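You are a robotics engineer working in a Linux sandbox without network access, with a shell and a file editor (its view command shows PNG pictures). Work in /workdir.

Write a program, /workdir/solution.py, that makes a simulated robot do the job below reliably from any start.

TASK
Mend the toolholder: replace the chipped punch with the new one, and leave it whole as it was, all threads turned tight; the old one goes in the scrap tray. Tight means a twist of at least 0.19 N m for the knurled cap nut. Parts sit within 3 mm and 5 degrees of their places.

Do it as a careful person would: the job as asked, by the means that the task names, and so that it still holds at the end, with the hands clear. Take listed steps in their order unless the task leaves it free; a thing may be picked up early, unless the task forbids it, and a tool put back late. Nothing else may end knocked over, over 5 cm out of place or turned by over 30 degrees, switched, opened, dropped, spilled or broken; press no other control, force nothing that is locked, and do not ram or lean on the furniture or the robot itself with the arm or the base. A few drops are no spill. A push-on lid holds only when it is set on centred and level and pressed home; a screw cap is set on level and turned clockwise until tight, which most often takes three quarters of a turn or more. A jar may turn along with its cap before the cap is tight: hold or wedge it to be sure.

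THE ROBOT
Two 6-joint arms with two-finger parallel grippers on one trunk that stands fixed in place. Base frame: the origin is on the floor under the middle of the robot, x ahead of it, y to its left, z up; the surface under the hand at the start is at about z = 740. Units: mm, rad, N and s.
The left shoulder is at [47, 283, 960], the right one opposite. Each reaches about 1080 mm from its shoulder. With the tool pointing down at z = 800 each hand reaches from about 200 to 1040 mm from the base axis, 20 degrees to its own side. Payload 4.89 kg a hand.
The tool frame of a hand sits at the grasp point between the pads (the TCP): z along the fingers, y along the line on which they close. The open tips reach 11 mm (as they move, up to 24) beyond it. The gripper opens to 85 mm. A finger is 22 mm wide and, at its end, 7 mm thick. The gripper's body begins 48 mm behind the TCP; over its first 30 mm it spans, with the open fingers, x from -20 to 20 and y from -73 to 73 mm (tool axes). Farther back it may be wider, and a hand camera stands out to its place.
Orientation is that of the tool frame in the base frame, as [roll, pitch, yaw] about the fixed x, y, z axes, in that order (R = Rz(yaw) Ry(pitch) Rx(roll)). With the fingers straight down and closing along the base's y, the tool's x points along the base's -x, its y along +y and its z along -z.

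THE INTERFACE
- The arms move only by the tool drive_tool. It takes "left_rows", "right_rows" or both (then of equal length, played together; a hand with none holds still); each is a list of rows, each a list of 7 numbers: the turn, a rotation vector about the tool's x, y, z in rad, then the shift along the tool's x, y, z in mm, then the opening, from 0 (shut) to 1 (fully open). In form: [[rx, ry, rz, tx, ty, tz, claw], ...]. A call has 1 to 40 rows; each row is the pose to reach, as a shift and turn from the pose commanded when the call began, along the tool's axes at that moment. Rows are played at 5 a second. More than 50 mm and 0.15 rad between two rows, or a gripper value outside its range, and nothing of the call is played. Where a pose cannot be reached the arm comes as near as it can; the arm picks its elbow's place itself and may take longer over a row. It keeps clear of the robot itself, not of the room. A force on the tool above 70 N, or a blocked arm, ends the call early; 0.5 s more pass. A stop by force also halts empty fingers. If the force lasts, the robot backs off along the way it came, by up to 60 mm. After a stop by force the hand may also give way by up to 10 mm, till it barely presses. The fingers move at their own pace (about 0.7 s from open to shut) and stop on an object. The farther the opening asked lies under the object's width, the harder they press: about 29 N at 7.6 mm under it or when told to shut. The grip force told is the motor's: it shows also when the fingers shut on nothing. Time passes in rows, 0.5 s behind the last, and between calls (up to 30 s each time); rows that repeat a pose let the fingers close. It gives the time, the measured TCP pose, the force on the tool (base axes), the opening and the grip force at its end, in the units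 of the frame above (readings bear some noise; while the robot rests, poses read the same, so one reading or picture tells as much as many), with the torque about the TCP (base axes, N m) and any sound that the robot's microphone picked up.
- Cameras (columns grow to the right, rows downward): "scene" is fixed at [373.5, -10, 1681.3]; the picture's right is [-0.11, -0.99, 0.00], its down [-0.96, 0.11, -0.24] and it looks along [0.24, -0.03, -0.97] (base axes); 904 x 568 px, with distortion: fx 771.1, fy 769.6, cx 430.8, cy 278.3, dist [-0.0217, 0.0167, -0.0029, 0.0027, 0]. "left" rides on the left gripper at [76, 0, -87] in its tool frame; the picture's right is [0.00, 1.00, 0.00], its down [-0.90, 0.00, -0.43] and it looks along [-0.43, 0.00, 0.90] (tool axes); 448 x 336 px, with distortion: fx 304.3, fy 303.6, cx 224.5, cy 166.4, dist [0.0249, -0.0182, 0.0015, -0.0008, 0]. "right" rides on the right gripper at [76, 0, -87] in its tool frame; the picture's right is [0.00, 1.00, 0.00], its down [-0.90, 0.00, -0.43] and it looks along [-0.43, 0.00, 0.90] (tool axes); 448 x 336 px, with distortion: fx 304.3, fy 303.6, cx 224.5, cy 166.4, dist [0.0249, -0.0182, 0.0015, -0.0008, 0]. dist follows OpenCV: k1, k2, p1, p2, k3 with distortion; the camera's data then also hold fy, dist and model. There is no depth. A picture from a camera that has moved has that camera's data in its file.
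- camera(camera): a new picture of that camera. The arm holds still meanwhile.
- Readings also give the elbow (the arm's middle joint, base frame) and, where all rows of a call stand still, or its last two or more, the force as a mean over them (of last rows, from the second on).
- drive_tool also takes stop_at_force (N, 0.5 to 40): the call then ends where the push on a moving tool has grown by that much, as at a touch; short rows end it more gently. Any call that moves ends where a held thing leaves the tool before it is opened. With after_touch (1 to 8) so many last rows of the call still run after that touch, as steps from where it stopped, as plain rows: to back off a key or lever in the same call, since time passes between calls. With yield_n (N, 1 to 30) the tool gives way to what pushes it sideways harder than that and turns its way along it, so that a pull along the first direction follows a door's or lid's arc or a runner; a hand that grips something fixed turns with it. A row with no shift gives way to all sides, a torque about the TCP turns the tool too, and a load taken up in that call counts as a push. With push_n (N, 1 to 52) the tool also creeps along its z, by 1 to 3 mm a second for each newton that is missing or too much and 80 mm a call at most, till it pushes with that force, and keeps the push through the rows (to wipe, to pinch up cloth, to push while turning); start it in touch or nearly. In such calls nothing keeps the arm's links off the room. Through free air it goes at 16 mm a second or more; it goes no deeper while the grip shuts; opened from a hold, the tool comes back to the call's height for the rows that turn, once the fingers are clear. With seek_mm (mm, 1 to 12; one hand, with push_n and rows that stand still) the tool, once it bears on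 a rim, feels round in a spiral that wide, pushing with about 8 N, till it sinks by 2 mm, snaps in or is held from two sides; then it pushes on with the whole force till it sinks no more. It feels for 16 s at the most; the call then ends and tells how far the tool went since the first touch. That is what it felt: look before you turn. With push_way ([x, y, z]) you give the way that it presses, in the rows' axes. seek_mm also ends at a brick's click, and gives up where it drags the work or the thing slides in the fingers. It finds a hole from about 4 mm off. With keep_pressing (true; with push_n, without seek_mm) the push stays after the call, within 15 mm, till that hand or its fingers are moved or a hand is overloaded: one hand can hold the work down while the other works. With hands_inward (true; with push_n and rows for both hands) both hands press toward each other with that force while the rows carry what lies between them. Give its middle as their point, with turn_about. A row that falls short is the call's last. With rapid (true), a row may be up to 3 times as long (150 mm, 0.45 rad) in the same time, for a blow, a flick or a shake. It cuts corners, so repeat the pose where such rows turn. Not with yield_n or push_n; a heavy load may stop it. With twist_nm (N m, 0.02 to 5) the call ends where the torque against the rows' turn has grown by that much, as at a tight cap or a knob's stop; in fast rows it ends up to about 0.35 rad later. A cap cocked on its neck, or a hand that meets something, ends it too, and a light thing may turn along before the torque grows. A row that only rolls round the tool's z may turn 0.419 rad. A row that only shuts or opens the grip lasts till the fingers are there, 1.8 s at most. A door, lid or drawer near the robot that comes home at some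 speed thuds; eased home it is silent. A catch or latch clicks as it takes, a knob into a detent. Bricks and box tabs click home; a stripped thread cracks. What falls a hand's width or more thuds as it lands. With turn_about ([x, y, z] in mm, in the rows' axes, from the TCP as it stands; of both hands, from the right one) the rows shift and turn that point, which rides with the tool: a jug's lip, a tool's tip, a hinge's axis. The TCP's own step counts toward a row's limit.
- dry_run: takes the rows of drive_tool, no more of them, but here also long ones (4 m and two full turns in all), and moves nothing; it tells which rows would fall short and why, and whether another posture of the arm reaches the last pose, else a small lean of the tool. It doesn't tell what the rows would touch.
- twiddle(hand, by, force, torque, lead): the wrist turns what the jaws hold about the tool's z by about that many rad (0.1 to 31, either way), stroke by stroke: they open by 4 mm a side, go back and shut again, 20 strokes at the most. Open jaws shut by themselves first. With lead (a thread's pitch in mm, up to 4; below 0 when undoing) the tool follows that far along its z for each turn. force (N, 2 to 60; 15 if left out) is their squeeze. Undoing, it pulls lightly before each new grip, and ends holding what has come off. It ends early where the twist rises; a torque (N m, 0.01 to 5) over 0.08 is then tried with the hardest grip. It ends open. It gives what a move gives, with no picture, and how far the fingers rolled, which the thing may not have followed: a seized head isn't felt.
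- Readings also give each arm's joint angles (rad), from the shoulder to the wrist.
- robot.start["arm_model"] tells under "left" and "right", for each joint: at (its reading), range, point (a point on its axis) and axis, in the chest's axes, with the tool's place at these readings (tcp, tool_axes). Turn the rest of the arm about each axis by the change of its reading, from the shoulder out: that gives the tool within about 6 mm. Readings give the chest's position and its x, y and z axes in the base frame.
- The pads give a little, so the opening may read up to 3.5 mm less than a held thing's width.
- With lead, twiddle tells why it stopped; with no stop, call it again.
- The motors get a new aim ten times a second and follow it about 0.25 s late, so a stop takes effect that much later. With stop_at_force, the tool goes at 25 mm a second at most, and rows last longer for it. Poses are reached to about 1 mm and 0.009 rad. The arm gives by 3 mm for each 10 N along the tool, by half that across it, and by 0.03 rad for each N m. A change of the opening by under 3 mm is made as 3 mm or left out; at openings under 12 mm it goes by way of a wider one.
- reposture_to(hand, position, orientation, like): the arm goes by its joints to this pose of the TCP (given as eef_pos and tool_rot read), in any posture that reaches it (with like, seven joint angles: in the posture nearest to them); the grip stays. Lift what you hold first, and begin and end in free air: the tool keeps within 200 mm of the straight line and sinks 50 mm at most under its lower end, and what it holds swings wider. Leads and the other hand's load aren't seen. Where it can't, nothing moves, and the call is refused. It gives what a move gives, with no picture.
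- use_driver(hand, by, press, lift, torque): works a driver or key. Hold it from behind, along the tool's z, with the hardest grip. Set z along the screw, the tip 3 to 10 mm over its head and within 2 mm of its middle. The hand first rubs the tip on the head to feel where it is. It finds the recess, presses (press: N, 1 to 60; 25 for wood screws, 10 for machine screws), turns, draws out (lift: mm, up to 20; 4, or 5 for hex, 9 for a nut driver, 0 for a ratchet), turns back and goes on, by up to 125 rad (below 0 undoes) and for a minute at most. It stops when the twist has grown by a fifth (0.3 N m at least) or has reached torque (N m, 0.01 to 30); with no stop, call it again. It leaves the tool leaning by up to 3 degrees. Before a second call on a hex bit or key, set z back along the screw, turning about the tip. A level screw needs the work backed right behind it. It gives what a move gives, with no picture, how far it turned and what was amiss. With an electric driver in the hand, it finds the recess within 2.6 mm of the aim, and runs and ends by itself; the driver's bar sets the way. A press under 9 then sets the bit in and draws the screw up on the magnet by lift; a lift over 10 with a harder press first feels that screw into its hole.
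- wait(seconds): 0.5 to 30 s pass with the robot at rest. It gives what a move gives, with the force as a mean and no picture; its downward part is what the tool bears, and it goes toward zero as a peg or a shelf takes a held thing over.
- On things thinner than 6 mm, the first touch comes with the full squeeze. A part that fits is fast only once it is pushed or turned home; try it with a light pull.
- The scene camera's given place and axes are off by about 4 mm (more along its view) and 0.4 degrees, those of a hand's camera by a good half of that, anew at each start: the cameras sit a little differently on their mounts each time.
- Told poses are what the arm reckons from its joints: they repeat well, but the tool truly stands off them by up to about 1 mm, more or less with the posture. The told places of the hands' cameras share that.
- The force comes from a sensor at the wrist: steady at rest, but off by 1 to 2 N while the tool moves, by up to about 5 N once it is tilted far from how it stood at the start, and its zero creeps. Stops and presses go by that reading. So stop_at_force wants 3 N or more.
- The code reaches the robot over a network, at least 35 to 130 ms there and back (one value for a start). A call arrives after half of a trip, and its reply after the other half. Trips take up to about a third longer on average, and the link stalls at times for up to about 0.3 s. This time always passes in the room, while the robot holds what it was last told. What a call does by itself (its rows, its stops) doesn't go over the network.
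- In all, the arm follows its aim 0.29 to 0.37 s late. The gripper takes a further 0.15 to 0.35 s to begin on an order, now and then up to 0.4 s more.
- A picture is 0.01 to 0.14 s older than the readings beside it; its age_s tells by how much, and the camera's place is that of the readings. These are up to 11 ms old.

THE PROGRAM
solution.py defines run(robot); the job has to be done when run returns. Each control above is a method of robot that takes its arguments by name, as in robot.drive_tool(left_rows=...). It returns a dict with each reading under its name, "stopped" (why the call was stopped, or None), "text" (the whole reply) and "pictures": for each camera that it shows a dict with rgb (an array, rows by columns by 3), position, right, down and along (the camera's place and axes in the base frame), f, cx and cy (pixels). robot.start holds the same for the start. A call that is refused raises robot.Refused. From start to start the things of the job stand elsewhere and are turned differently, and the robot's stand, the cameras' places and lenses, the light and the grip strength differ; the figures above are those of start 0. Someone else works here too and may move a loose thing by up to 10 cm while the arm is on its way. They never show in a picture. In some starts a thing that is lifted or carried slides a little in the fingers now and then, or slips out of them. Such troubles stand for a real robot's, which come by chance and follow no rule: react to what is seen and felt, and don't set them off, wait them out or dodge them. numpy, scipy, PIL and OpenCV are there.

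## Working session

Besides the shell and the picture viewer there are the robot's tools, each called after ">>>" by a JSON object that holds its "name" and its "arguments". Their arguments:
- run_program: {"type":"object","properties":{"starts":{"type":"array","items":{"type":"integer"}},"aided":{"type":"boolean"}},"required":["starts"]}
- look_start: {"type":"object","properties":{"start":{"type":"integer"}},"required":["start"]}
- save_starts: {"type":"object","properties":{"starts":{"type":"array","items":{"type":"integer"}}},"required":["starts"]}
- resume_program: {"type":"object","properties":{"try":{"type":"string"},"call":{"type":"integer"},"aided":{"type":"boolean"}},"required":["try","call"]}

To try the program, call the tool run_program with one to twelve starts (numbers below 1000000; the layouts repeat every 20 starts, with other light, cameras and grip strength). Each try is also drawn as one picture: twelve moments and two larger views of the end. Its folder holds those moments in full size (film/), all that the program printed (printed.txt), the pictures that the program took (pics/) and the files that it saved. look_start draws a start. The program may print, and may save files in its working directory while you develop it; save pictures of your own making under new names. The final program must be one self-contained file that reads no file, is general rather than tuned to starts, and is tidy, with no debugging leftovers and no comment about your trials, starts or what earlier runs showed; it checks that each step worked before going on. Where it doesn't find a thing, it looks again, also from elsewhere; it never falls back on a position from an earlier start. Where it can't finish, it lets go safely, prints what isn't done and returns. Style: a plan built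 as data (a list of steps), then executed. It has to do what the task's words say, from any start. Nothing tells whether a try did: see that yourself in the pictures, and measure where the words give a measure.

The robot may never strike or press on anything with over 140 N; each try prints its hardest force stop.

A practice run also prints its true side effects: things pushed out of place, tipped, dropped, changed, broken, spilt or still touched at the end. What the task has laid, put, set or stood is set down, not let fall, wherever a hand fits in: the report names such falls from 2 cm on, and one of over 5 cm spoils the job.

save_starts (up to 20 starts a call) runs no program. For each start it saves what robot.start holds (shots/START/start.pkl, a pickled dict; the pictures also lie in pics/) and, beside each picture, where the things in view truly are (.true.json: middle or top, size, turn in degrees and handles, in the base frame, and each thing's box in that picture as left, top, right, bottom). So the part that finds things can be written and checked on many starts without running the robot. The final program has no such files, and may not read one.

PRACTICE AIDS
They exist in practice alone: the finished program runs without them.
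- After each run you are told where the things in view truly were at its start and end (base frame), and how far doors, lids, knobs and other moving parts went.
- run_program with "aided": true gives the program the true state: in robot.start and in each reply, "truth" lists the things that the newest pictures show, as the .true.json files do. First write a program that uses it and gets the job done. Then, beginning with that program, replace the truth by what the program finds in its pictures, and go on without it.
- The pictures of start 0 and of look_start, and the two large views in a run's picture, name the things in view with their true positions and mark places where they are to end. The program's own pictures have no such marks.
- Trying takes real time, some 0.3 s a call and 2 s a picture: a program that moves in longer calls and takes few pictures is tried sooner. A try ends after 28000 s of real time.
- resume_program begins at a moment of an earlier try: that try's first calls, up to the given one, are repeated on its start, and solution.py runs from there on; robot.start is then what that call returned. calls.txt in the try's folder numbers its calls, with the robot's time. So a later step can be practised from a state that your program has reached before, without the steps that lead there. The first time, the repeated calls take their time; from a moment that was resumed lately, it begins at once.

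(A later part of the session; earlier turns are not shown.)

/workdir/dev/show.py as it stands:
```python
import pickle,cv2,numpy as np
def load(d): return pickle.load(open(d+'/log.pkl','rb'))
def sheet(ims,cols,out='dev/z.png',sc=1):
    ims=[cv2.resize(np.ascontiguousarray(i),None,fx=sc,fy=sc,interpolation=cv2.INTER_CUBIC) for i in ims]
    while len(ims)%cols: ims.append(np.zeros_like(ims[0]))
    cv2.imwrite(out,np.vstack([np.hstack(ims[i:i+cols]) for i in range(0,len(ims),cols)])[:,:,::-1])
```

```bash
cd /workdir && cat src/5_job.py src/6_plan.py
```

```text
# ------------------------------------------------------------------------------------------- the job

SURVEY = [(0, 0), (50, 170), (50, -170), (-150, 110), (-150, -110), (0, 340), (0, -340)]
Held = namedtuple('Held', 'part grip')


class Job:
    """The robot's skills at this bench. The steps of PLAN return True once their end is seen or felt."""

    def __init__(self, robot):
        self.robot = robot
        self.arms = [Arm(robot, side) for side in ('left', 'right')]
        self.arm, self.bench, self.held = self.arms[0], None, None
        self.mount, self.white = np.eye(4), 190.0
        self.random = np.random.default_rng(1)
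        self.set_down = set()

    # Moving

    def stand_aside(self, arm):
        arm.go(arm.upright([450, 520 * arm.sign, TABLE_Z + 340], 0))

    def check_move(self, done):
        """After a move: whatever was held must still be held, and nothing may have stopped the arm."""
        if self.held and abs(self.arm.width - self.held.part.width) > 3 or 'left the tool' in (self.arm.stopped or ''):
            raise Mishap(f'the {self.held.part.name} slipped out' if self.held else 'something slipped out')
        if not done:
            raise Mishap('the arm was stopped: ' + self.arm.stopped)

    def travel(self, goal, opening=None):
        """Rise, and go across until the hand is at or above the goal."""
        arm, held = self.arm, self.held
        opening = arm.opening if opening is None else opening
        relief, level = Relief(self.bench, held and held.part), -math.inf
        for tool in [arm.aim] + arm.line(arm.aim, goal, 12):
            points = arm.hull(tool, max(opening, arm.opening), min(opening, arm.opening))
            if held:
                points = np.vstack([points, apply(tool @ np.linalg.inv(held.grip), held.part.hull)])
            gap = relief.gap(points, 12) if held else min(relief.gap(points, 12), points[:, 2].min() - self.bench.z - 92)
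            level = max(level, tool[2, 3] - gap + 8)
        if held and self.bench.on_axis(self.bench.places[held.part]):
            self.check_move(not arm.feel(level, 9, 5))
        elif level > arm.aim[2, 3] + 1:
            self.check_move(arm.go(at_height(arm.aim, level), step=30))
        arm.opening = opening
        self.check_move(arm.go(at_height(goal, max(level, goal[2, 3])), step=30 if held else 45))

    def gauge(self, opening, lowest):
        """How high the top of the stack is that the fingertips meet at that opening, round the holder's axis."""
        arm, tips = self.arm, reach_of_tips(opening)
        self.travel(pose(self.bench.centre + (104 + tips) * UP, self.bench.holder[:3, :3] @ FINGERS_DOWN), opening)
        met = arm.feel(self.bench.z + lowest - 7 + tips, 4, 3)
        return arm.pose[2, 3] - tips - self.bench.z if met else 0.0

    # Looking

    def take_picture(self):
        arm = self.arm
        view = View(self.robot.camera(camera=arm.side)['pictures'][arm.side], self.mount, self.white)
        for side in (-1, 1):
            view.cover(apply(arm.pose, (finger(arm.width - 4, reach_of_tips(arm.width) + 2) * [1.1, side, 1])))
        return view

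    def scene(self):
        return View(self.robot.camera(camera='scene')['pictures']['scene'])

    def look(self, target, height, spin=0.0):
        """A picture from that height over the target, or from as near to there as the arm gets."""
        point = np.array([*target[:2], self.bench.z + height])
        back = 10 * unit((self.arm.shoulder - point) * [1, 1, 0])
        tools = (self.arm.upright(point + k * back, spin) for k in range(60))
        self.travel(next(tool for tool in tools if self.arm.reaches(moved(tool, 10 * UP))), FULL_OPEN)
        return self.take_picture()

    def survey(self, near):
        """Pictures of the whole board and round it, beginning near a point, then again from other sides."""
        targets = sorted(apply(self.bench.holder, np.column_stack([SURVEY, np.zeros(len(SURVEY))])),
                         key=lambda target: apart(target, near))
        for spin in (0.3, -1.2):
            for target in targets:
                yield self.look(target, 210, spin)

    def candidates(self, part, views):
        bench = self.bench
        return search(part, views, Relief(bench, part).ground, lambda middles: bench.may_hold(part, middles), self.random)

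    def inspect(self, part, guess):
        """The part's exact pose from two close pictures round a guess; None if it is not there."""
        for _ in range(3):
            target = part.middle(guess)
            views = [self.look(target, 135, spin) for spin in (-0.55, 0.55)]
            frames = [settle(part, views, frame) for frame in [guess] + [frame for _, frame in self.candidates(part, views)]]
            middles, axes = np.array([part.middle(frame) for frame in frames]), np.array(frames)[:, :3, 2]
            alike = likeness(part, views, middles, axes, 1) * self.bench.may_hold(part, middles)
            edges = np.array([agreement(part, views, frame) for frame in frames])
            best = np.argmax(alike * edges)
            if alike[best] < 0.25 or edges[best] < 0.55:
                return None
            guess = frames[best]
            if apart(middles[best], target) < 30:
                break
        gap = Relief(self.bench, part).gap(apply(guess, part.hull))
        return moved(guess, -gap * UP) if abs(gap) < 2 else guess

    def hunt(self, part, near):
        tried = []
        for view in self.survey(near):
            for score, guess in self.candidates(part, [view]):
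                if score > 0.25 and all(apart(part.middle(guess), place) > 20 for place in tried):
                    tried.append(part.middle(guess))
                    frame = self.inspect(part, guess)
                    if frame is not None:
                        return frame
        return None

    def feel_for(self, part):
        """The part's pose if it is the top one in the holder, found by touch; else None."""
        top = self.gauge(0 if part.solid else 15, part.seat + part.length)
        if top < part.seat + part.length - 2.5:
            return None
        return moved(self.bench.holder, (top - part.length) * UP)

    def find(self, part):
        """The part's pose now: where it was last, else in the holder, else anywhere round about."""
        bench = self.bench
        last = bench.places.pop(part, None)
        if last is None:
            ways = []
        else:
            ways = [lambda: self.inspect(part, last), lambda: self.feel_for(part)]
            if apart(part.middle(last), bench.centre) < 15:
                ways.reverse()
        ways.append(lambda: self.hunt(part, bench.centre if last is None else part.middle(last)))
        for way in ways:
            try:
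                frame = way()
            finally:
                if last is not None:
                    bench.places[part] = last
            if frame is not None:
                bench.places[part] = frame
                return frame
        raise Stuck(f'the {part.name} is nowhere to be seen')

    def free_spots(self, part):
        """Bare places on the board, the handiest first. The same look measures the holder afresh."""
        bench = self.bench
        view = self.look(apply(bench.holder, [-30, 0, 0]), 200, 0.5)
        plate = fit(PLATE, [view], moved(bench.holder, PLATE_TOP * UP), [1, 1, 0, 0, 0, 0.02])
        if agreement(PLATE, [view], plate) > 0.7:
            bench.place_holder(moved(plate, -PLATE_TOP * UP))
        local = grid(np.arange(-100, 101, 8), np.arange(-200, 201, 8), [0])
        spots = apply(bench.holder, local)
        pixels = view.project(spots[:, None] + np.vstack([circle(radius, 0)[::5, :3] for radius in (8, 20, 32)]))
        bare = sample(view.colours['blue'] * view.clear, pixels).mean(1)
        room = Relief(bench, part).open_board(spots)
        worth = np.minimum(room, 42) + 60 * np.minimum(bare, 0.95) - 0.1 * np.hypot(*local.T[:2]) - 0.05 * local[:, 0]
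        chosen = []
        for k in np.argsort(-worth):
            if room[k] > 28 and len(chosen) < 10 and all(apart(spots[k], other) > 30 for other in chosen):
                chosen.append(spots[k])
        return chosen

    # Handling

    def close_on(self, part, frame):
        """Shut the jaws on the part, which they centre between them."""
        arm = self.arm
        arm.jaws(part.width - SQUEEZE)
        if abs(arm.width - part.width) > 2.5:
            raise Mishap(f'the jaws did not close on the {part.name}')
        grip = np.linalg.inv(frame) @ pose(arm.pose[:3, 3], arm.aim[:3, :3])
        self.held = Held(part, moved(grip, -grip[:3, 1] * (grip[:3, 1] @ grip[:3, 3])))
        self.set_down.discard(part)

    def pick(self, part, frame, grip):
        tool = frame @ grip
        self.travel(tool, part.width + JAW_PLAY)
        if self.arm.feel(tool[2, 3], 6, 5) and self.arm.pose[2, 3] > tool[2, 3] + 2:
            raise Mishap(f'something is in the way of the {part.name}')
        self.close_on(part, frame)

    def release(self, frame):
        part, self.held = self.held.part, None
        self.arm.jaws(part.width + JAW_PLAY)
        self.bench.places[part] = frame

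    def put(self, goal):
        """Set the held part down; False, with the part still held, if it meets something too early."""
        arm, part = self.arm, self.held.part
        tool = goal @ self.held.grip
        self.travel(tool)
        self.bench.places[part] = goal
        met = arm.feel(tool[2, 3] + 10, 5, 5) or arm.feel(tool[2, 3] - 16, 4, 2)
        self.check_move(True)
        if met and arm.pose[2, 3] > tool[2, 3] + 14:
            return False
        self.release(moved(goal, (min(arm.pose[2, 3] - tool[2, 3], 0)) * UP))
        self.set_down.add(part)
        return True

    def put_anywhere(self, goals):
        """Set the held part down at the first of the goals that turns out to be free."""
        part, grip = self.held
        for goal in goals:
            frame = best_frame(self.arm, Relief(self.bench, part), part, goal, grip)
            if frame is not None and self.put(frame):
                return
        raise Mishap(f'there was no free place for the {part.name}')

    def put_aside(self, part, frame):
        """Stand the part on a bare place of the board; one that is upside down is first laid on its side."""
        spots, bench = self.free_spots(part), self.bench
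        if bench.on_axis(bench.places[part]):
            frame = bench.places[part]
            if part is NUT and frame[2, 3] < bench.z + NUT.seat + THREAD_LENGTH + 2:
                self.unscrew(frame)
                return self.put_anywhere([standing(part, spot) for spot in spots])
        for way in (standing, lying):
            goals = [way(part, spot) for spot in spots]
            plan = plan_move(self.arm, Relief(bench, part), part, frame, goals)
            if plan:
                self.pick(part, *plan[:2])
                return self.put_anywhere(goals)
        raise Mishap(f'the hand cannot get at the {part.name}')

    def insert(self, part, frame, grip, seat):
        """Lower the part onto the holder, feeling for the way in where it catches."""
        arm, bench = self.arm, self.bench
        self.pick(part, frame, grip)
        tool = seat @ self.held.grip
        self.travel(tool)
        rest = tool[2, 3] + (THREAD_LENGTH if part is NUT else 0)
        for attempt in range(1 if part is NUT else 3):
            if attempt:
                arm.play([arm.aim] * 3, push_n=8, seek_mm=4)
                self.check_move(True)
            arm.feel(rest - 6, 6, 3)
            self.check_move(True)
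            if arm.pose[2, 3] < rest + 4:
                break
        if arm.pose[2, 3] < rest + 9:
            return self.release(bench.seat(part))
        bench.places[part] = bench.seat(part)
        self.put_anywhere([standing(part, frame[:3, 3])])
        self.free_spots(part)

    def grip_nut(self, z, spin):
        """Open round the nut, turn the hand to that spin and shut it again; gives the twist read with open jaws."""
        arm, frame = self.arm, at_height(self.bench.holder, z)
        tool = arm.upright(frame[:3, 3] + NUT.grip * UP, spin)
        if self.held:
            self.release(frame)
            self.check_move(arm.spin(spin - arm.wrist_angles(arm.aim)[3]) and arm.go(tool))
        else:
            self.travel(tool, NUT.width + JAW_PLAY)
            if arm.feel(tool[2, 3], 6, 5):
                raise Mishap('something is in the way of the cap nut')
        idle = arm.twist
        self.close_on(NUT, frame)
        return idle

    def unscrew(self, frame):
        """Turn the nut off its thread, and end holding it."""
        z, rise = frame[2, 3], THREAD_PITCH * WRIST_STROKE / (2 * math.pi)
        for _ in range(max(1, math.ceil((self.bench.z + NUT.seat + THREAD_LENGTH - z) / rise))):
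            self.grip_nut(z, -WRIST_STROKE / 2)
            self.check_move(self.arm.spin(WRIST_STROKE, rise))
            z += rise

    def twist_home(self, idle):
        """Turn the held nut on in small steps; True once it bears the twist."""
        arm = self.arm
        for _ in range(20):
            if arm.twist - idle > TIGHT_TWIST or arm.wrist_angles(arm.aim)[3] < -WRIST_LIMIT:
                break
            arm.spin(-0.03)
        return arm.twist - idle > TIGHT_TWIST

    def screw_down(self, frame):
        """Turn the nut down until it is tight, quickly at first and slowly near its seat."""
        arm, z, seat = self.arm, frame[2, 3], self.bench.z + NUT.seat
        rise = THREAD_PITCH * WRIST_STROKE / (2 * math.pi)
        for _ in range(8):
            idle = self.grip_nut(z, WRIST_STROKE / 2)
            quick = WRIST_STROKE * np.clip((z - seat - 0.8) / rise, 0, 1)
            free = (arm.spin(-quick, step=0.3, push_n=4, twist_nm=0.15)
                    and arm.spin(quick - WRIST_STROKE, step=0.08, push_n=4, twist_nm=0.15))
            if not free and self.twist_home(idle):
                self.release(at_height(frame, seat))
                return True
            z = max(z - rise, seat)
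        self.release(at_height(frame, z))
        return False

    def recover(self):
        """Let go of whatever is held where it cannot fall, and raise the hand."""
        arm = self.arm
        if self.held:
            part, grip = self.held
            if abs(arm.width - part.width) < 3 and 'left the tool' not in (arm.stopped or ''):
                arm.feel(arm.aim[2, 3] - 200, 5, 3)
            frame = arm.pose @ np.linalg.inv(grip)
            middle = part.middle(frame)
            if apart(middle, self.bench.centre) < 15:
                self.release(self.bench.seat(part))
            else:
                middle[2] = Relief(self.bench, part).ground(middle) + part.rest_height(tilt_of(frame))
                self.release(part.placed(middle, frame[:3, 2]))
        elif arm.opening < arm.width + 3:
            arm.jaws(max(arm.width, arm.opening + SQUEEZE) + JAW_PLAY)
        if self.bench:
            arm.go(at_height(arm.aim, max(arm.aim[2, 3], self.bench.z + 135)), step=20)

    # Steps

    def overviews(self):
        """Pictures of the table: as it is, with the arms aside, and from each hand."""
        yield self.scene()
        for arm in self.arms:
            self.stand_aside(arm)
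        yield self.scene()
        for arm in self.arms:
            for x in (560, 720):
                arm.go(arm.upright([x, 60 * arm.sign, TABLE_Z + 320], 0))
                yield View(self.robot.camera(camera=arm.side)['pictures'][arm.side])
            self.stand_aside(arm)

    def calibrate(self, views, slack):
        """Find the holder and how the camera sits on the hand, both from pictures of the holder's plate."""
        plate = moved(self.bench.holder, PLATE_TOP * UP)
        values = adjust(PLATE, views, lambda values, view: np.linalg.inv(view.told @ nudge(values)) @ plate @ nudge(values[6:]),
                        [3, 3, 3, 0.006, 0.006, 0.006, 3, 3, slack, 0, 0, 0.02], (10, 8, 6, 4, 3, 2, 1.5, 1.5))
        self.mount, plate = nudge(values), plate @ nudge(values[6:])
        for view in views:
            view.frame = view.told @ self.mount
        self.bench.place_holder(moved(plate, -PLATE_TOP * UP), self.bench.places)
        steel = apply(plate, grid((-12, 0, 12), (-44, 44), [0]))
        self.white = np.percentile(np.vstack([sample(view.rgb, view.project(steel)) for view in views]), 60, axis=0)
        return agreement(PLATE, views, plate) > 0.65

    def measure_holder(self, holder):
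        self.bench, self.mount = Bench(holder), np.eye(4)
        views = [self.look(self.bench.centre, 220, 0.5)]
        for holder in find_plates(views[0], self.bench.centre, 90)[:1]:
            self.bench = bench = Bench(holder)
            views += [self.look(bench.centre, 140, spin) for spin in (1.9, 0, -1.9)]
            if self.calibrate(views, 3):
                error = self.gauge(15, NUT.seat + NUT.length - 8) - NUT.seat - NUT.length
                if abs(error) < 10:
                    bench.place_holder(moved(bench.holder, error * UP), bench.places)
                    return self.calibrate(views, 0)
        return False

    def find_holder(self):
        for view in self.overviews():
            for holder in find_plates(view, (700, 0), 450):
                left, right = self.arms
                near_enough = left.reaches(left.upright(holder[:3, 3] + 150 * UP, 0))
                self.arm, other = (left, right) if near_enough else (right, left)
                self.stand_aside(other)
                if self.measure_holder(holder):
                    return True
        raise Stuck('the toolholder is nowhere to be seen')

    def find_scrap_tray(self):
        bench = self.bench
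        rough = find_tray(self.scene(), bench.z)
        rough = bench.tray if rough is None else rough
        near = bench.centre if rough is None else rough[:3, 3]
        for view in chain((self.look(near, 210, spin) for spin in (0, 0.6)), self.survey(near)):
            tray = find_tray(view, bench.z)
            if tray is not None:
                bench.tray = tray
                return True
        raise Stuck('the scrap tray is nowhere to be seen')

    def find_spare(self):
        return self.find(NEW) is not None

    def take_off(self, part):
        frame = self.find(part)
        if apart(part.middle(frame), self.bench.centre) < 70:
            self.put_aside(part, frame)
        return True

    def scrap(self, part):
        bench = self.bench
        frame = self.find(part)
        self.find_scrap_tray()
        inside = bench.in_tray(part, frame)
        if inside and part in self.set_down:
            return True
        floor = apply(bench.tray, TRAY_FLOOR * UP)
        for way in (lying, standing):
            plan = plan_move(self.arm, Relief(bench, part), part, frame, [way(part, floor)])
            if plan:
                self.pick(part, *plan[:2])
                if not self.put(plan[2]):
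                    self.put_anywhere([way(part, spot) for spot in self.free_spots(part)])
                return False
        if not inside:
            self.put_aside(part, frame)
        return inside

    def fit_in(self, part):
        bench = self.bench
        frame = self.find(part)
        if bench.on_axis(frame):
            if frame[2, 3] < bench.z + part.seat + (THREAD_LENGTH if part is NUT else 0) + 1.8:
                return True
        elif tilt_of(frame) < 0.01:
            plan = plan_move(self.arm, Relief(bench, part), part, frame, [poses_alike(part, bench.seat(part))], False)
            if plan:
                self.insert(part, *plan)
                return False
        self.put_aside(part, frame)
        return False

    def tighten(self):
        bench = self.bench
        if not bench.on_axis(bench.places[NUT]) and not self.fit_in(NUT):
            return False
        tight = self.screw_down(bench.places[NUT])
        frame = self.find(NUT)
        if tight and abs(frame[2, 3] - bench.z - NUT.seat) < 1:
            return True
        self.put_aside(NUT, frame)
        return False

    def withdraw(self):
        self.recover()
        self.stand_aside(self.arm)
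        return True


Step = namedtuple('Step', 'words action things')

PLAN = [
    Step('find the toolholder', Job.find_holder, ()),
    Step('find the scrap tray', Job.find_scrap_tray, ()),
    Step('find the new punch', Job.find_spare, ()),
    Step('unscrew the cap nut and put it aside', Job.take_off, (NUT,)),
    Step('take off the washer', Job.take_off, (WASHER,)),
    Step('take off the sleeve', Job.take_off, (SLEEVE,)),
    Step('lay the chipped punch in the scrap tray', Job.scrap, (OLD,)),
    Step('put in the new punch', Job.fit_in, (NEW,)),
    Step('put the sleeve back', Job.fit_in, (SLEEVE,)),
    Step('put the washer back', Job.fit_in, (WASHER,)),
    Step('set the cap nut on', Job.fit_in, (NUT,)),
    Step('turn the cap nut tight', Job.tighten, ()),
    Step('take the hand away', Job.withdraw, ()),
]


def carry_out(job, step):
    for _ in range(ROUNDS):
        try:
            if step.action(job, *step.things):
                return
        except Mishap as mishap:
            print(f'{step.words}: {mishap}; trying again')
            job.recover()
    raise Stuck(f'it did not work in {ROUNDS} rounds')


def run(robot):
    job = Job(robot)
    for number, step in enumerate(PLAN):
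        try:
            carry_out(job, step)
        except (Stuck, robot.Refused) as reason:
            job.recover()
            print(f'Stopped, because {reason}. Not done:', '; '.join(later.words for later in PLAN[number:]))
            return
    print('The toolholder is mended.')
```

```bash
cd /workdir && cat dev/mk.sh dev/wrap.py dev/o.sh dev/lib.py; ls runs; ls runs/011_start0; ls
```

```text
#!/bin/bash
cd /workdir; cat src/[1-6]_*.py "$@" > solution.py; python3 -c "import ast;ast.parse(open('solution.py').read())"


# ---- dev wrapper
import pickle, time, traceback, builtins
_run = run
_OUT = open('out.txt', 'w'); _LOG = []; _S = dict(clock=0, call=0, truth={})
_NAMES = {'punch':'new punch','chipped punch':'chipped punch','knurled cap nut':'cap nut','thrust washer':'washer','clamping sleeve':'sleeve','toolholder':'holder','scrap tray':'tray'}
np.set_printoptions(suppress=True, precision=1, linewidth=200)
def note(*a): builtins.print('[%d %.0f]' % (_S['call'], _S['clock']), *a, file=_OUT, flush=True)
def print(*a): note('PRINT', *a); builtins.print(*[str(x)[:110] for x in a])
def _f(x):
    if isinstance(x, Part): return x.name
    if isinstance(x, np.ndarray) and x.shape == (4, 4): return '%s t%.0f' % (x[:3, 3], math.degrees(tilt_of(x)))
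    if isinstance(x, float): return '%.2f' % x
    if isinstance(x, View): return 'view'
    if isinstance(x, (list, tuple)): return '(' + ', '.join(_f(y) for y in x[:3]) + ')' if len(x) < 4 else '[%d]' % len(x)
    return str(x)
def _trace(owner, name):
    fn = getattr(owner, name)
    def w(self, *a, **k):
        t = time.process_time(); r = fn(self, *a, **k)
        extra = ''
        if name in ('inspect', 'feel_for') and r is not None and a[0].name in _S['truth']:
            T = _S['truth'][a[0].name]; extra = 'TRUE %s t%s err %s' % (T['centre'], T['tilt'], a[0].middle(r) - T['centre'])
        if name == 'measure_holder': extra = '%s mount %s white %s' % (_f(self.bench.holder), self.mount[:3, 3], self.white)
        note(name, *map(_f, a), '->', _f(r), extra, 'cpu %.1f' % (time.process_time() - t)); return r
    setattr(owner, name, w)
for _n in 'gauge candidates inspect hunt close_on put insert measure_holder twist_home'.split(): _trace(Job, _n)
_tp = Job.take_picture
def _take(self):
    v = _tp(self); _LOG.append(dict(call=_S['call'], pic=_S['pic'], pose=self.arm.pose.copy(), width=self.arm.width, mount=self.mount, white=self.white, holder=self.bench.holder, tray=self.bench.tray,
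        places={p.name: f for p, f in self.bench.places.items()}, held=self.held and (self.held.part.name, self.held.grip), truth=dict(_S['truth']), seen=_S['seen'], step=_S['step'])); return v
Job.take_picture = _take
_co = carry_out
def carry_out(job, step):
    _S['job'] = job; _S['step'] = step.words; note('==', step.words); _co(job, step)
class _Robot:
    def __init__(self, r): self.r = r; self.start = r.start; self.Refused = r.Refused
    def __getattr__(self, n):
        def call(**k):
            if n == 'drive_tool' and 'inject' in globals(): k = inject(self.r, k)
            r = getattr(self.r, n)(**k); _S['call'] += 1; _S['clock'] = r.get('clock', _S['clock'])
            for t in r.get('truth', []):
                if t['name'] in _NAMES: _S['truth'][_NAMES[t['name']]] = t
            if n == 'camera': _S['pic'] = r['pictures'][k['camera']]; _S['seen'] = [_NAMES.get(t['name']) for t in r.get('truth', [])]
            if n == 'drive_tool':
                side = 'left' if 'left_rows' in k else 'right'
                if r['stopped'] or len(k) > 1 or len(k[side + '_rows']) == 1 or 'short' in r['text']:
                    note('   drive', len(k[side + '_rows']), {a: b for a, b in k.items() if 'rows' not in a}, r[side + '_eef_pos'], 'F', r[side + '_force'], 'tw', r[side + '_ft_torque'][2], 'w', r[side + '_width'], (r['stopped'] or '')[:150], 'SHORT ' + r['text'][:300] if 'short' in r['text'] else '')
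            return r
        return call
def run(robot):
    try: _run(_Robot(robot))
    except Exception: note(traceback.format_exc()); raise
    finally: pickle.dump(_LOG, open('log.pkl', 'wb'))
#!/bin/bash
# o.sh run from to
sed 's/(left hand): the force on the tool changed by as much as.*/touch/; s/stop_at_force/saf/; s/cpu [0-9.]*$//; s/; the commanded pose is now.*//' /workdir/runs/$1/out.txt | awk -v a=${2:-0} -v b=${3:-99999} '{c=substr($1,2)+0; if(c>=a&&c<=b) print}' | cut -c1-200
import sys,glob,json,time,pickle; sys.path.insert(0,'/workdir/dev')
from show import load,sheet
for f in sorted(glob.glob('/workdir/src/[1-5]_*.py')): exec(compile(open(f).read(),f,'exec'))
np.set_printoptions(suppress=True,linewidth=170,precision=2)
def draw(view,shape,frame,pad=14,col=(0,255,0),text=''):
    pts,px,n=traces(shape,view,np.linalg.inv(view.frame)@frame)
    if not len(px): return np.zeros((300,300,3),np.uint8)
    c=px.mean(0); r=int(max(np.ptp(px,axis=0))/2+pad)
    k=300/(2*r)
    M=np.array([[k,0,150-k*c[0]],[0,k,150-k*c[1]]])
    im=cv2.warpAffine(view.rgb,M,(300,300),flags=cv2.INTER_CUBIC)
    im=(255*(im.clip(0,255)/255)**0.75).astype(np.uint8)
    for p in px[::2]*k+M[:,2]: cv2.circle(im,(int(p[0]*16),int(p[1]*16)),14,col,-1,cv2.LINE_AA,4)
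    cv2.putText(im,text,(3,14),0,0.45,(255,255,0),1)
    return im
def truth_of(s):
    d={}
    for f in glob.glob(f'/workdir/shots/{s}/pics/*.true.json'): d.update({t['name']:t for t in json.load(open(f))['things']})
    return d
PARTS={p.name:p for p in (OLD,NEW,SLEEVE,WASHER,NUT)}
def view_of(e):
    v=View(e['pic'],e['mount'],e['white'])
    for side in (-1, 1): v.cover(apply(e['pose'], (finger(e['width'] - 4, reach_of_tips(e['width']) + 2) * [1.1, side, 1])))
    return v
def bench_of(e):
    b=Bench(e['holder']); b.tray=e['tray']; b.places={PARTS[n]:f for n,f in e['places'].items()}; return b
002_start18
003_start0
004_start0
005_start0
006_start0
007_start1
007_start10
007_start4
008_start11
008_start12
008_start2
008_start5
008_start6
008_start7
008_start8
008_start9
009_start1
010_start0
010_start13
010_start5
010_start7
011_start0
011_start18
011_start3
calls.txt
film
film.png
log.pkl
out.txt
pics
printed.txt
solution.py
dev
pics
runs
shots
solution.py
src
start0
```

```bash
cd /workdir && dev/o.sh 011_start0 | head -220; cat dev/show.py; cat dev/t3.py
```

```text
[0 0] == find the toolholder
[12 25]    drive 17 {'saf': 4} [608.8, 9.5, 845.5] F [-0.6, 0.3, 0.8] tw 0.01 w 15.2 stopped in row 15 touch
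[12 25] gauge 15 61.40 -> 68.06  
[12 25] measure_holder [611.5  10.5 752. ] t0 -> True [609.    9.9 752. ] t0 mount [ 0.7 -2.1  2. ] white [197.8 197.9 198.2] 
[12 25] == find the scrap tray
[16 28] == find the new punch
[18 30] candidates new punch (view) -> ((0.63, [629.4 145.6 751.9] t0), (0.33, [624.3 140.3 766.3] t99))  
[22 35] candidates new punch (view, view) -> ((0.62, [628.5 144.7 752.4] t0), (0.17, [655.4 193.2 763. ] t56))  
[22 35] inspect new punch [629.4 145.6 751.9] t0 -> [628.2 144.8 752. ] t0 TRUE [629.0, 145.0, 789.0] t0 err [-0.8 -0.2  0. ] 
[22 35] hunt new punch [609.    9.9 752. ] -> [628.2 144.8 752. ] t0  
[22 35] == unscrew the cap nut and put it aside
[24 40]    drive 14 {'saf': 4} [609.1, 9.8, 845.5] F [-1.3, 0.4, 0.8] tw 0.0 w 14.7 stopped in row 14 touch
[24 40] gauge 15 69.40 -> 69.40  
[29 52]    drive 11 {'saf': 6} [609.2, 9.6, 819.1] F [-0.6, 0.7, -0.2] tw 0.0 w 62.7  
[30 54]    drive 1 {} [609.3, 9.9, 819.3] F [0.2, 1.2, -0.2] tw 0.0 w 48.8  
[30 54] close_on cap nut [609.1   9.7 788.4] t0 -> None  
[32 59]    drive 1 {} [609.4, 9.7, 820.9] F [-1.6, 0.6, -0.9] tw 0.01 w 63.2  
[35 66]    drive 1 {} [609.3, 9.5, 820.9] F [-0.6, 0.2, -0.3] tw -0.02 w 48.8  
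[35 66] close_on cap nut [609.1   9.7 789.8] t0 -> None  
[37 71]    drive 1 {} [609.2, 9.9, 822.2] F [-0.1, 0.4, 0.1] tw -0.01 w 63.2  
[40 78]    drive 1 {} [609.1, 9.6, 822.1] F [-0.4, 1.4, -0.5] tw 0.0 w 48.8  
[40 78] close_on cap nut [609.1   9.7 791.1] t0 -> None  
[42 83]    drive 1 {} [609.3, 10.0, 823.3] F [-0.6, 0.6, -0.5] tw 0.0 w 63.7  
[45 90]    drive 1 {} [609.1, 9.8, 823.5] F [0.1, 0.4, -0.3] tw 0.01 w 48.8  
[45 90] close_on cap nut [609.1   9.7 792.5] t0 -> None  
[47 95]    drive 1 {} [609.3, 9.9, 825.1] F [-0.8, 0.8, -0.3] tw -0.01 w 62.4  
[50 101]    drive 1 {} [609.2, 9.7, 825.2] F [-0.8, 0.1, 0.1] tw 0.01 w 48.8  
[50 101] close_on cap nut [609.1   9.7 793.8] t0 -> None  
[52 108]    drive 12 {'saf': 9} [609.3, 9.9, 883.5] F [-1.1, -0.4, -2.5] tw -0.02 w 48.8  
[54 117]    drive 18 {'saf': 5} [525.1, 9.6, 793.6] F [-0.2, 0.8, -1.6] tw 0.01 w 48.8  
[55 119]    drive 13 {'saf': 4} [525.2, 9.4, 783.2] F [-0.5, 0.4, -1.4] tw 0.0 w 48.8 stopped in row 8 touch
[56 120]    drive 1 {} [525.2, 9.4, 783.3] F [-0.5, 0.5, 0.6] tw 0.01 w 63.7  
[56 120] put [525.1   9.7 752. ] t0 -> True  
[56 120] == take off the washer
[59 128]    drive 16 {'saf': 4} [609.4, 9.3, 840.1] F [-1.1, 0.1, 1.4] tw 0.0 w 14.7 stopped in row 16 touch
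[59 128] gauge 15 64 -> 64.00  
[64 135]    drive 9 {'saf': 6} [609.6, 9.9, 832.6] F [-0.6, -0.4, 0.0] tw 0.02 w 45.1  
[65 136]    drive 1 {} [609.6, 9.9, 832.7] F [-0.8, -0.4, 0.0] tw 0.01 w 30.7  
[65 136] close_on washer [609.1   9.9 808. ] t0 -> None  
[66 139]    drive 9 {'saf': 9} [609.1, 9.9, 876.6] F [-0.9, 1.0, -1.1] tw -0.01 w 30.7  
[68 145]    drive 18 {'saf': 5} [526.7, -62.6, 786.5] F [-1.1, 0.5, 0.0] tw 0.0 w 30.7  
[69 147]    drive 13 {'saf': 4} [526.4, -62.5, 776.6] F [-1.5, 1.3, 1.4] tw 0.02 w 30.7 stopped in row 7 touch
[70 148]    drive 1 {} [526.4, -62.5, 776.6] F [-1.5, 0.9, 1.1] tw 0.01 w 44.8  
[70 148] put [526.  -63.2 752. ] t0 -> True  
[70 148] == take off the sleeve
[73 157]    drive 19 {'saf': 4} [609.7, 9.9, 832.1] F [-1.3, 1.3, 1.0] tw 0.0 w 14.7 stopped in row 19 touch
[73 157] gauge 15 56 -> 56.00  
[78 165]    drive 11 {'saf': 6} [610.0, 9.6, 821.6] F [-1.0, 0.4, 0.5] tw 0.02 w 34.7  
[79 167]    drive 1 {} [610.1, 9.6, 821.7] F [-1.1, 0.5, 0.4] tw 0.02 w 21.1  
[79 167] close_on sleeve [609.5   9.9 778. ] t0 -> None  
[80 168]    drive 15 {'saf': 9} [610.0, 9.3, 849.2] F [-1.3, 0.4, -0.3] tw -0.01 w 12.8 stopped in row 6 (left hand): the held thing left the tool
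[80 168] PRINT take off the sleeve: the sleeve slipped out; trying again
[81 169]    drive 1 {} [610.0, 9.4, 849.3] F [-1.4, 0.4, -0.8] tw -0.01 w 34.7  
[84 177]    drive 19 {'saf': 4} [609.9, 9.8, 832.1] F [-0.5, 0.2, 0.8] tw 0.02 w 14.7 stopped in row 19 touch
[84 177] gauge 15 56 -> 56.00  
[89 185]    drive 11 {'saf': 6} [609.5, 9.8, 822.0] F [-0.4, -0.4, 0.1] tw 0.02 w 35.2  
[90 187]    drive 1 {} [609.5, 9.8, 822.1] F [-0.4, -0.6, 0.3] tw 0.02 w 21.1  
[90 187] close_on sleeve [609.5  10.  778. ] t0 -> None  
[91 190]    drive 15 {'saf': 9} [609.1, 9.4, 896.2] F [-1.5, 0.4, -1.1] tw -0.01 w 21.1  
[92 192]    drive 5 {} [524.8, 81.4, 896.4] F [-0.1, -0.1, 0.4] tw 0.0 w 10.4 stopped in row 5 (left hand): the held thing left the tool
[92 192] PRINT take off the sleeve: the sleeve slipped out; trying again
[93 193]    drive 1 {} [524.9, 81.4, 896.4] F [0.3, 0.0, 0.2] tw -0.01 w 34.7  
[98 200] candidates sleeve (view, view) -> ((0.70681787, [521.2  87.5 752.3] t2))  
[98 200] inspect sleeve [524.7  81.2 752. ] t0 -> [521.9  88.  752. ] t0 TRUE [523.0, 88.0, 767.0] t0 err [-1.1 -0.   0. ] 
[98 200] == lay the chipped punch in the scrap tray
[100 204]    drive 7 {'saf': 4} [609.5, 9.4, 867.6] F [-1.2, 0.2, 1.7] tw 0.0 w 0.0 stopped in row 7 touch
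[100 204] gauge 0 92 -> 91.80  
[106 216]    drive 11 {'saf': 6} [591.3, 14.3, 828.2] F [-1.7, -0.8, -1.2] tw 0.1 w 26.4  
[107 218]    drive 1 {} [591.3, 14.3, 828.3] F [-1.8, -0.3, -1.0] tw 0.06 w 12.0  
[107 218] close_on chipped punch [609.5  10.  769.8] t0 -> None  
[108 220]    drive 7 {'saf': 9} [591.7, 14.2, 863.0] F [-2.4, -1.0, -3.2] tw 0.11 w 12.0  
[110 230]    drive 15 {'saf': 5} [596.0, -185.1, 791.8] F [-1.3, 0.0, -1.5] tw 0.0 w 12.0  
[111 232]    drive 13 {'saf': 4} [596.1, -185.1, 781.7] F [-1.8, -0.4, 0.0] tw 0.0 w 12.0 stopped in row 8 touch
[112 234]    drive 1 {} [596.0, -185.1, 781.7] F [-1.4, -0.3, -0.4] tw 0.03 w 25.9  
[112 234] put [ 655.8 -185.1  767. ] t94 -> True  
[117 244] candidates chipped punch (view, view) -> ((0.28, [ 671.4 -173.   772.4] t103), (0.28, [ 761.3 -102.4  760.8] t99), (0.26, [ 747.5 -183.5  766. ] t47))  
[117 244] inspect chipped punch [ 655.8 -185.1  767. ] t94 -> [ 670.5 -175.9  776.9] t107 TRUE [619.0, -181.0, 765.0] t94 err [16.5  0.8  0.9] 
[120 247] == put in the new punch
[124 252] candidates new punch (view, view) -> ((0.61, [628.6 144.8 751.6] t0), (0.18, [671.3 182.1 756.2] t50))  
[124 252] inspect new punch [628.2 144.8 752. ] t0 -> [628.1 144.8 752. ] t0 TRUE [629.0, 145.0, 789.0] t0 err [-0.9 -0.2  0. ] 
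[126 258]    drive 12 {'saf': 6} [628.4, 144.6, 818.0] F [-0.3, 0.8, 0.2] tw 0.01 w 25.9  
[127 259]    drive 1 {} [628.5, 144.6, 818.0] F [-0.8, 1.1, 0.4] tw 0.01 w 12.0  
[127 259] close_on new punch [628.1 144.8 752. ] t0 -> None  
[130 266]    drive 14 {'saf': 6} [610.0, 9.7, 836.0] F [-1.5, 0.6, 1.5] tw 0.01 w 12.0 stopped in row 14 touch
[131 267]    drive 1 {} [610.0, 9.7, 835.9] F [-1.3, 0.0, 0.3] tw 0.01 w 25.9  
[131 267] insert new punch [628.1 144.8 752. ] t0 [ 0.  0. 66.] t180 [609.5  10.  770. ] t0 -> None  
[134 272]    drive 7 {'saf': 4} [609.7, 10.3, 867.5] F [-1.2, 0.0, 1.4] tw -0.02 w 0.0 stopped in row 7 touch
[134 272] gauge 0 92 -> 91.70  
[134 272] == put the sleeve back
[139 278] candidates sleeve (view, view) -> ((0.70701325, [522.3  87.8 751.9] t0))  
[139 278] inspect sleeve [521.9  88.  752. ] t0 -> [522.   87.8 752. ] t0 TRUE [523.0, 88.0, 767.0] t0 err [-1.  -0.2  0. ] 
[141 284]    drive 16 {'saf': 6} [522.0, 87.4, 795.6] F [-0.6, -0.1, 0.3] tw -0.02 w 34.7  
[142 286]    drive 1 {} [522.0, 87.5, 795.7] F [-0.8, 0.5, 0.0] tw -0.02 w 21.1  
[142 286] close_on sleeve [522.   87.8 752. ] t0 -> None  
[143 287]    drive 5 {} [521.4, 87.8, 890.0] F [-0.9, 0.8, -0.2] tw -0.01 w 10.4 stopped in row 4 (left hand): the held thing left the tool
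[143 287] PRINT put the sleeve back: the sleeve slipped out; trying again
[144 288]    drive 1 {} [521.5, 87.8, 889.7] F [-0.4, 0.3, -0.3] tw 0.0 w 34.4  
[149 294] candidates sleeve (view, view) -> ((0.70085496, [521.1  82.2 752. ] t1))  
[149 294] inspect sleeve [521.5  87.9 752. ] t0 -> [521.4  81.7 752. ] t0 TRUE [522.0, 82.0, 767.0] t0 err [-0.6 -0.3  0. ] 
[151 300]    drive 16 {'saf': 6} [521.7, 81.9, 796.1] F [-0.5, 0.4, 0.0] tw 0.01 w 34.7  
[152 302]    drive 1 {} [521.7, 81.9, 796.1] F [-0.5, 0.5, -0.1] tw 0.02 w 20.8  
[152 302] close_on sleeve [521.4  81.7 752. ] t0 -> None  
[155 312]    drive 27 {'saf': 6} [609.9, 9.4, 822.3] F [-1.0, 0.3, 0.7] tw 0.0 w 20.8 stopped in row 27 touch
[156 313]    drive 1 {} [609.9, 9.4, 822.3] F [-1.0, 0.5, -0.2] tw 0.0 w 34.4  
[156 313] insert sleeve [521.4  81.7 752. ] t0 [ 0.  0. 44.] t180 [609.5  10.  778. ] t0 -> None  
[159 320]    drive 19 {'saf': 4} [610.1, 9.3, 832.0] F [-1.0, 0.4, 0.3] tw -0.01 w 15.2 stopped in row 19 touch
[159 320] gauge 15 56 -> 55.90  
[159 320] == put the washer back
[164 326] candidates washer (view, view) -> ((0.75754297, [527.4 -63.  754.3] t15), (0.5590148, [562.4  -4.4 762. ] t68), (0.5257695, [560.8  23.5 766.4] t69))  
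[164 326] inspect washer [526.  -63.2 751.9] t0 -> [527.7 -62.7 751.8] t10 TRUE [527.0, -62.0, 756.0] t0 err [ 0.  -0.6 -0.2] 
[168 335]    drive 20 {'saf': 6} [523.5, -61.6, 777.4] F [-0.7, 0.2, 0.2] tw 0.01 w 44.8  
[169 337]    drive 1 {} [523.4, -61.6, 777.4] F [-0.6, 0.2, 0.2] tw 0.0 w 30.7  
[169 337] close_on washer [527.7 -62.7 751.8] t10 -> None  
[172 342]    drive 7 {'saf': 5} [524.0, 81.1, 788.1] F [-1.0, -0.3, 0.3] tw 0.01 w 30.7  
[173 344]    drive 13 {'saf': 4} [524.6, 80.9, 777.8] F [0.1, 0.5, 1.1] tw 0.01 w 30.7 stopped in row 8 touch
[174 346]    drive 1 {} [524.6, 80.9, 777.7] F [0.5, 0.8, 0.4] tw 0.01 w 44.8  
[174 346] put [524.1  80.7 752. ] t0 -> True  
[179 351] candidates washer (view, view) -> ((0.73446625, [524.6  81.6 752.4] t5), (0.6228578, [559.   21.3 768.3] t66), (0.5321046, [559.8  -6.6 767.2] t67))  
[179 351] inspect washer [524.1  80.7 751.9] t0 -> [523.9  81.2 752. ] t0 TRUE [525.0, 81.0, 756.0] t0 err [-1.1  0.2  0. ] 
[181 359]    drive 20 {'saf': 6} [524.3, 80.7, 777.0] F [-0.4, 0.3, 0.2] tw 0.0 w 44.8  
[182 361]    drive 1 {} [524.3, 80.7, 777.2] F [-0.8, 0.6, 0.1] tw 0.0 w 30.7  
[182 361] close_on washer [523.9  81.2 752. ] t0 -> None  
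[185 369]    drive 17 {'saf': 6} [609.9, 9.4, 833.3] F [-0.3, 0.2, 0.4] tw 0.02 w 30.7 stopped in row 17 touch
[186 370]    drive 1 {} [609.9, 9.4, 833.4] F [-0.1, 0.6, -0.3] tw 0.02 w 44.8  
[186 370] insert washer [523.9  81.2 752. ] t0 [ 0.  0. 25.] t180 [609.    9.7 808. ] t0 -> None  
[189 376]    drive 16 {'saf': 4} [609.1, 9.8, 840.0] F [-0.9, 0.4, 0.2] tw 0.01 w 14.7 stopped in row 16 touch
[189 376] gauge 15 64 -> 63.90  
[189 376] == set the cap nut on
[194 382] candidates cap nut (view, view) -> ((0.61859083, [524.5   9.2 751.7] t0))  
[194 382] inspect cap nut [525.1   9.7 751.8] t0 -> [523.9   9.4 752. ] t0 TRUE [525.0, 10.0, 768.0] t0 err [-1.1 -0.6  0.5] 
[196 389]    drive 18 {'saf': 6} [523.7, 9.0, 783.2] F [-1.1, 0.1, 0.2] tw 0.01 w 63.2  
[197 391]    drive 1 {} [523.7, 9.0, 783.0] F [-0.4, 0.4, 0.4] tw 0.01 w 48.8  
[197 391] close_on cap nut [523.9   9.4 752. ] t0 -> None  
[200 399]    drive 21 {'saf': 6} [608.7, 9.8, 825.5] F [0.0, -0.7, -3.1] tw 0.0 w 48.8 stopped in row 21 touch
[201 401]    drive 1 {} [608.7, 9.8, 825.6] F [-0.5, 0.1, -0.6] tw 0.01 w 63.7  
[201 401] insert cap nut [523.9   9.4 752. ] t0 [ 0.  0. 31.] t180 [609.    9.7 788.4] t0 -> None  
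[204 406]    drive 14 {'saf': 4} [609.1, 9.5, 851.6] F [-1.0, 0.8, 0.7] tw -0.01 w 14.7 stopped in row 12 touch
[204 406] gauge 15 69.40 -> 75.50  
[204 406] == turn the cap nut tight
[207 414]    drive 11 {'saf': 6} [608.8, 9.8, 825.4] F [-1.2, 0.3, 0.6] tw 0.0 w 63.2  
[208 416]    drive 1 {} [609.0, 10.0, 825.6] F [-0.9, 0.5, 0.0] tw 0.01 w 48.8  
[208 416] close_on cap nut [609.    9.7 794.5] t0 -> None  
[209 421]    drive 19 {'push_n': 4, 'twist_nm': 0.15} [609.0, 9.8, 824.3] F [-0.3, 1.1, 2.2] tw 0.05 w 48.8  
[210 422]    drive 1 {} [608.9, 9.9, 823.1] F [-0.1, 0.4, 0.2] tw 0.01 w 63.2  
[213 429]    drive 1 {} [609.1, 9.7, 822.6] F [-0.4, 0.1, -0.6] tw -0.02 w 48.8  
[213 429] close_on cap nut [609.    9.7 793.1] t0 -> None  
[214 433]    drive 19 {'push_n': 4, 'twist_nm': 0.15} [609.1, 9.6, 821.3] F [-1.8, 0.7, 3.9] tw 0.03 w 48.8  
[215 435]    drive 1 {} [609.1, 9.6, 821.3] F [-1.0, -0.1, -0.6] tw -0.01 w 63.2  
[218 442]    drive 1 {} [609.1, 9.7, 820.6] F [-1.8, 0.5, 0.2] tw 0.01 w 48.8  
[218 442] close_on cap nut [609.    9.7 791.8] t0 -> None  
[219 446]    drive 19 {'push_n': 4, 'twist_nm': 0.15} [609.0, 9.7, 819.1] F [-0.6, 0.8, 3.0] tw 0.03 w 48.8  
[220 447]    drive 1 {} [609.0, 9.6, 817.8] F [-0.2, 0.8, 0.3] tw 0.0 w 63.2  
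[223 454]    drive 1 {} [609.2, 9.9, 819.7] F [-0.8, 0.6, -0.6] tw -0.01 w 48.8  
[223 454] close_on cap nut [609.    9.7 790.4] t0 -> None  
[224 459]    drive 18 {'push_n': 4, 'twist_nm': 0.15} [609.1, 9.4, 818.5] F [-1.6, 1.2, 6.1] tw 0.04 w 48.8  
[225 461]    drive 8 {'push_n': 4, 'twist_nm': 0.15} [609.1, 9.5, 818.2] F [-0.8, 1.4, 2.8] tw 0.03 w 48.8  
[226 462]    drive 1 {} [608.7, 9.6, 817.0] F [-0.9, 0.7, 0.0] tw -0.02 w 63.7  
[229 469]    drive 1 {} [609.1, 9.9, 818.6] F [0.0, 0.7, -0.6] tw 0.02 w 48.8  
[229 469] close_on cap nut [609.    9.7 789.1] t0 -> None  
[230 477]    drive 36 {'push_n': 4, 'twist_nm': 0.15} [609.7, 9.2, 817.5] F [0.4, 0.4, 4.1] tw 0.04 w 48.8  
[231 482]    drive 36 {'push_n': 4, 'twist_nm': 0.15} [609.0, 9.4, 816.9] F [1.0, 0.4, -0.3] tw -0.18 w 48.8 stopped in row 22 (left hand): the torque grew by the amount asked
[232 483]    drive 1 {} [609.0, 9.5, 816.9] F [-1.4, 1.5, 0.7] tw 0.15 w 48.8  
[233 484]    drive 1 {} [608.9, 9.5, 816.9] F [0.1, 0.5, -0.2] tw 0.2 w 48.8  
[234 485]    drive 1 {} [609.1, 9.5, 816.9] F [-1.4, -0.1, -0.2] tw 0.13 w 48.8  
[235 486]    drive 1 {} [609.2, 9.5, 816.9] F [-0.3, 0.5, 0.0] tw 0.17 w 48.8  
[236 487]    drive 1 {} [609.3, 9.5, 816.8] F [-0.2, 0.7, 0.0] tw 0.29 w 48.8  
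[237 487]    drive 1 {} [609.3, 9.5, 816.8] F [-1.2, 1.0, 1.7] tw 0.31 w 48.8  
[238 488]    drive 1 {} [609.3, 9.5, 816.8] F [0.5, 0.9, -0.7] tw 0.28 w 48.8  
[239 489]    drive 1 {} [609.3, 9.6, 816.8] F [-0.6, 0.5, 0.3] tw 0.4 w 48.8  
[239 489] twist_home -0.03 -> True  
[240 490]    drive 1 {} [609.3, 9.5, 816.7] F [-0.1, 0.4, -0.1] tw 0.0 w 62.4  
[243 500]    drive 14 {'saf': 4} [609.2, 9.5, 844.8] F [-0.7, -0.4, 1.0] tw 0.0 w 14.7 stopped in row 14 touch
[243 500] gauge 15 69.40 -> 68.70  
[243 500] == take the hand away
[244 501]    drive 1 {} [609.2, 9.5, 844.8] F [-0.6, -0.1, 0.5] tw 0.0 w 36.8  
[246 506] PRINT The toolholder is mended.
import pickle,cv2,numpy as np
def load(d): return pickle.load(open(d+'/log.pkl','rb'))
def sheet(ims,cols,out='dev/z.png',sc=1):
    ims=[cv2.resize(np.ascontiguousarray(i),None,fx=sc,fy=sc,interpolation=cv2.INTER_CUBIC) for i in ims]
    while len(ims)%cols: ims.append(np.zeros_like(ims[0]))
    cv2.imwrite(out,np.vstack([np.hstack(ims[i:i+cols]) for i in range(0,len(ims),cols)])[:,:,::-1])
from lib import *
ims=[]
for d,calls in (('011_start0',(115,117,120)),('011_start3',None),('011_start18',None)):
    L=load('runs/'+d)
    S=[e for e in L if 'scrap tray' in e['step'] and 'lay' in e['step']][-3:-1]
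    if d.endswith('18'): S+=[e for e in L if 'new punch' in e['step']][-8:-6]
    if d.endswith('t0'): S+=[e for e in L if 'find the new' in e['step']][:1]
    for e in S:
        v=view_of(e); im=e['pic']['rgb'].copy(); im[v.clear==0]=im[v.clear==0]//2+[0,60,0]; ims.append(im)
sheet(ims,3,sc=1.15)
```

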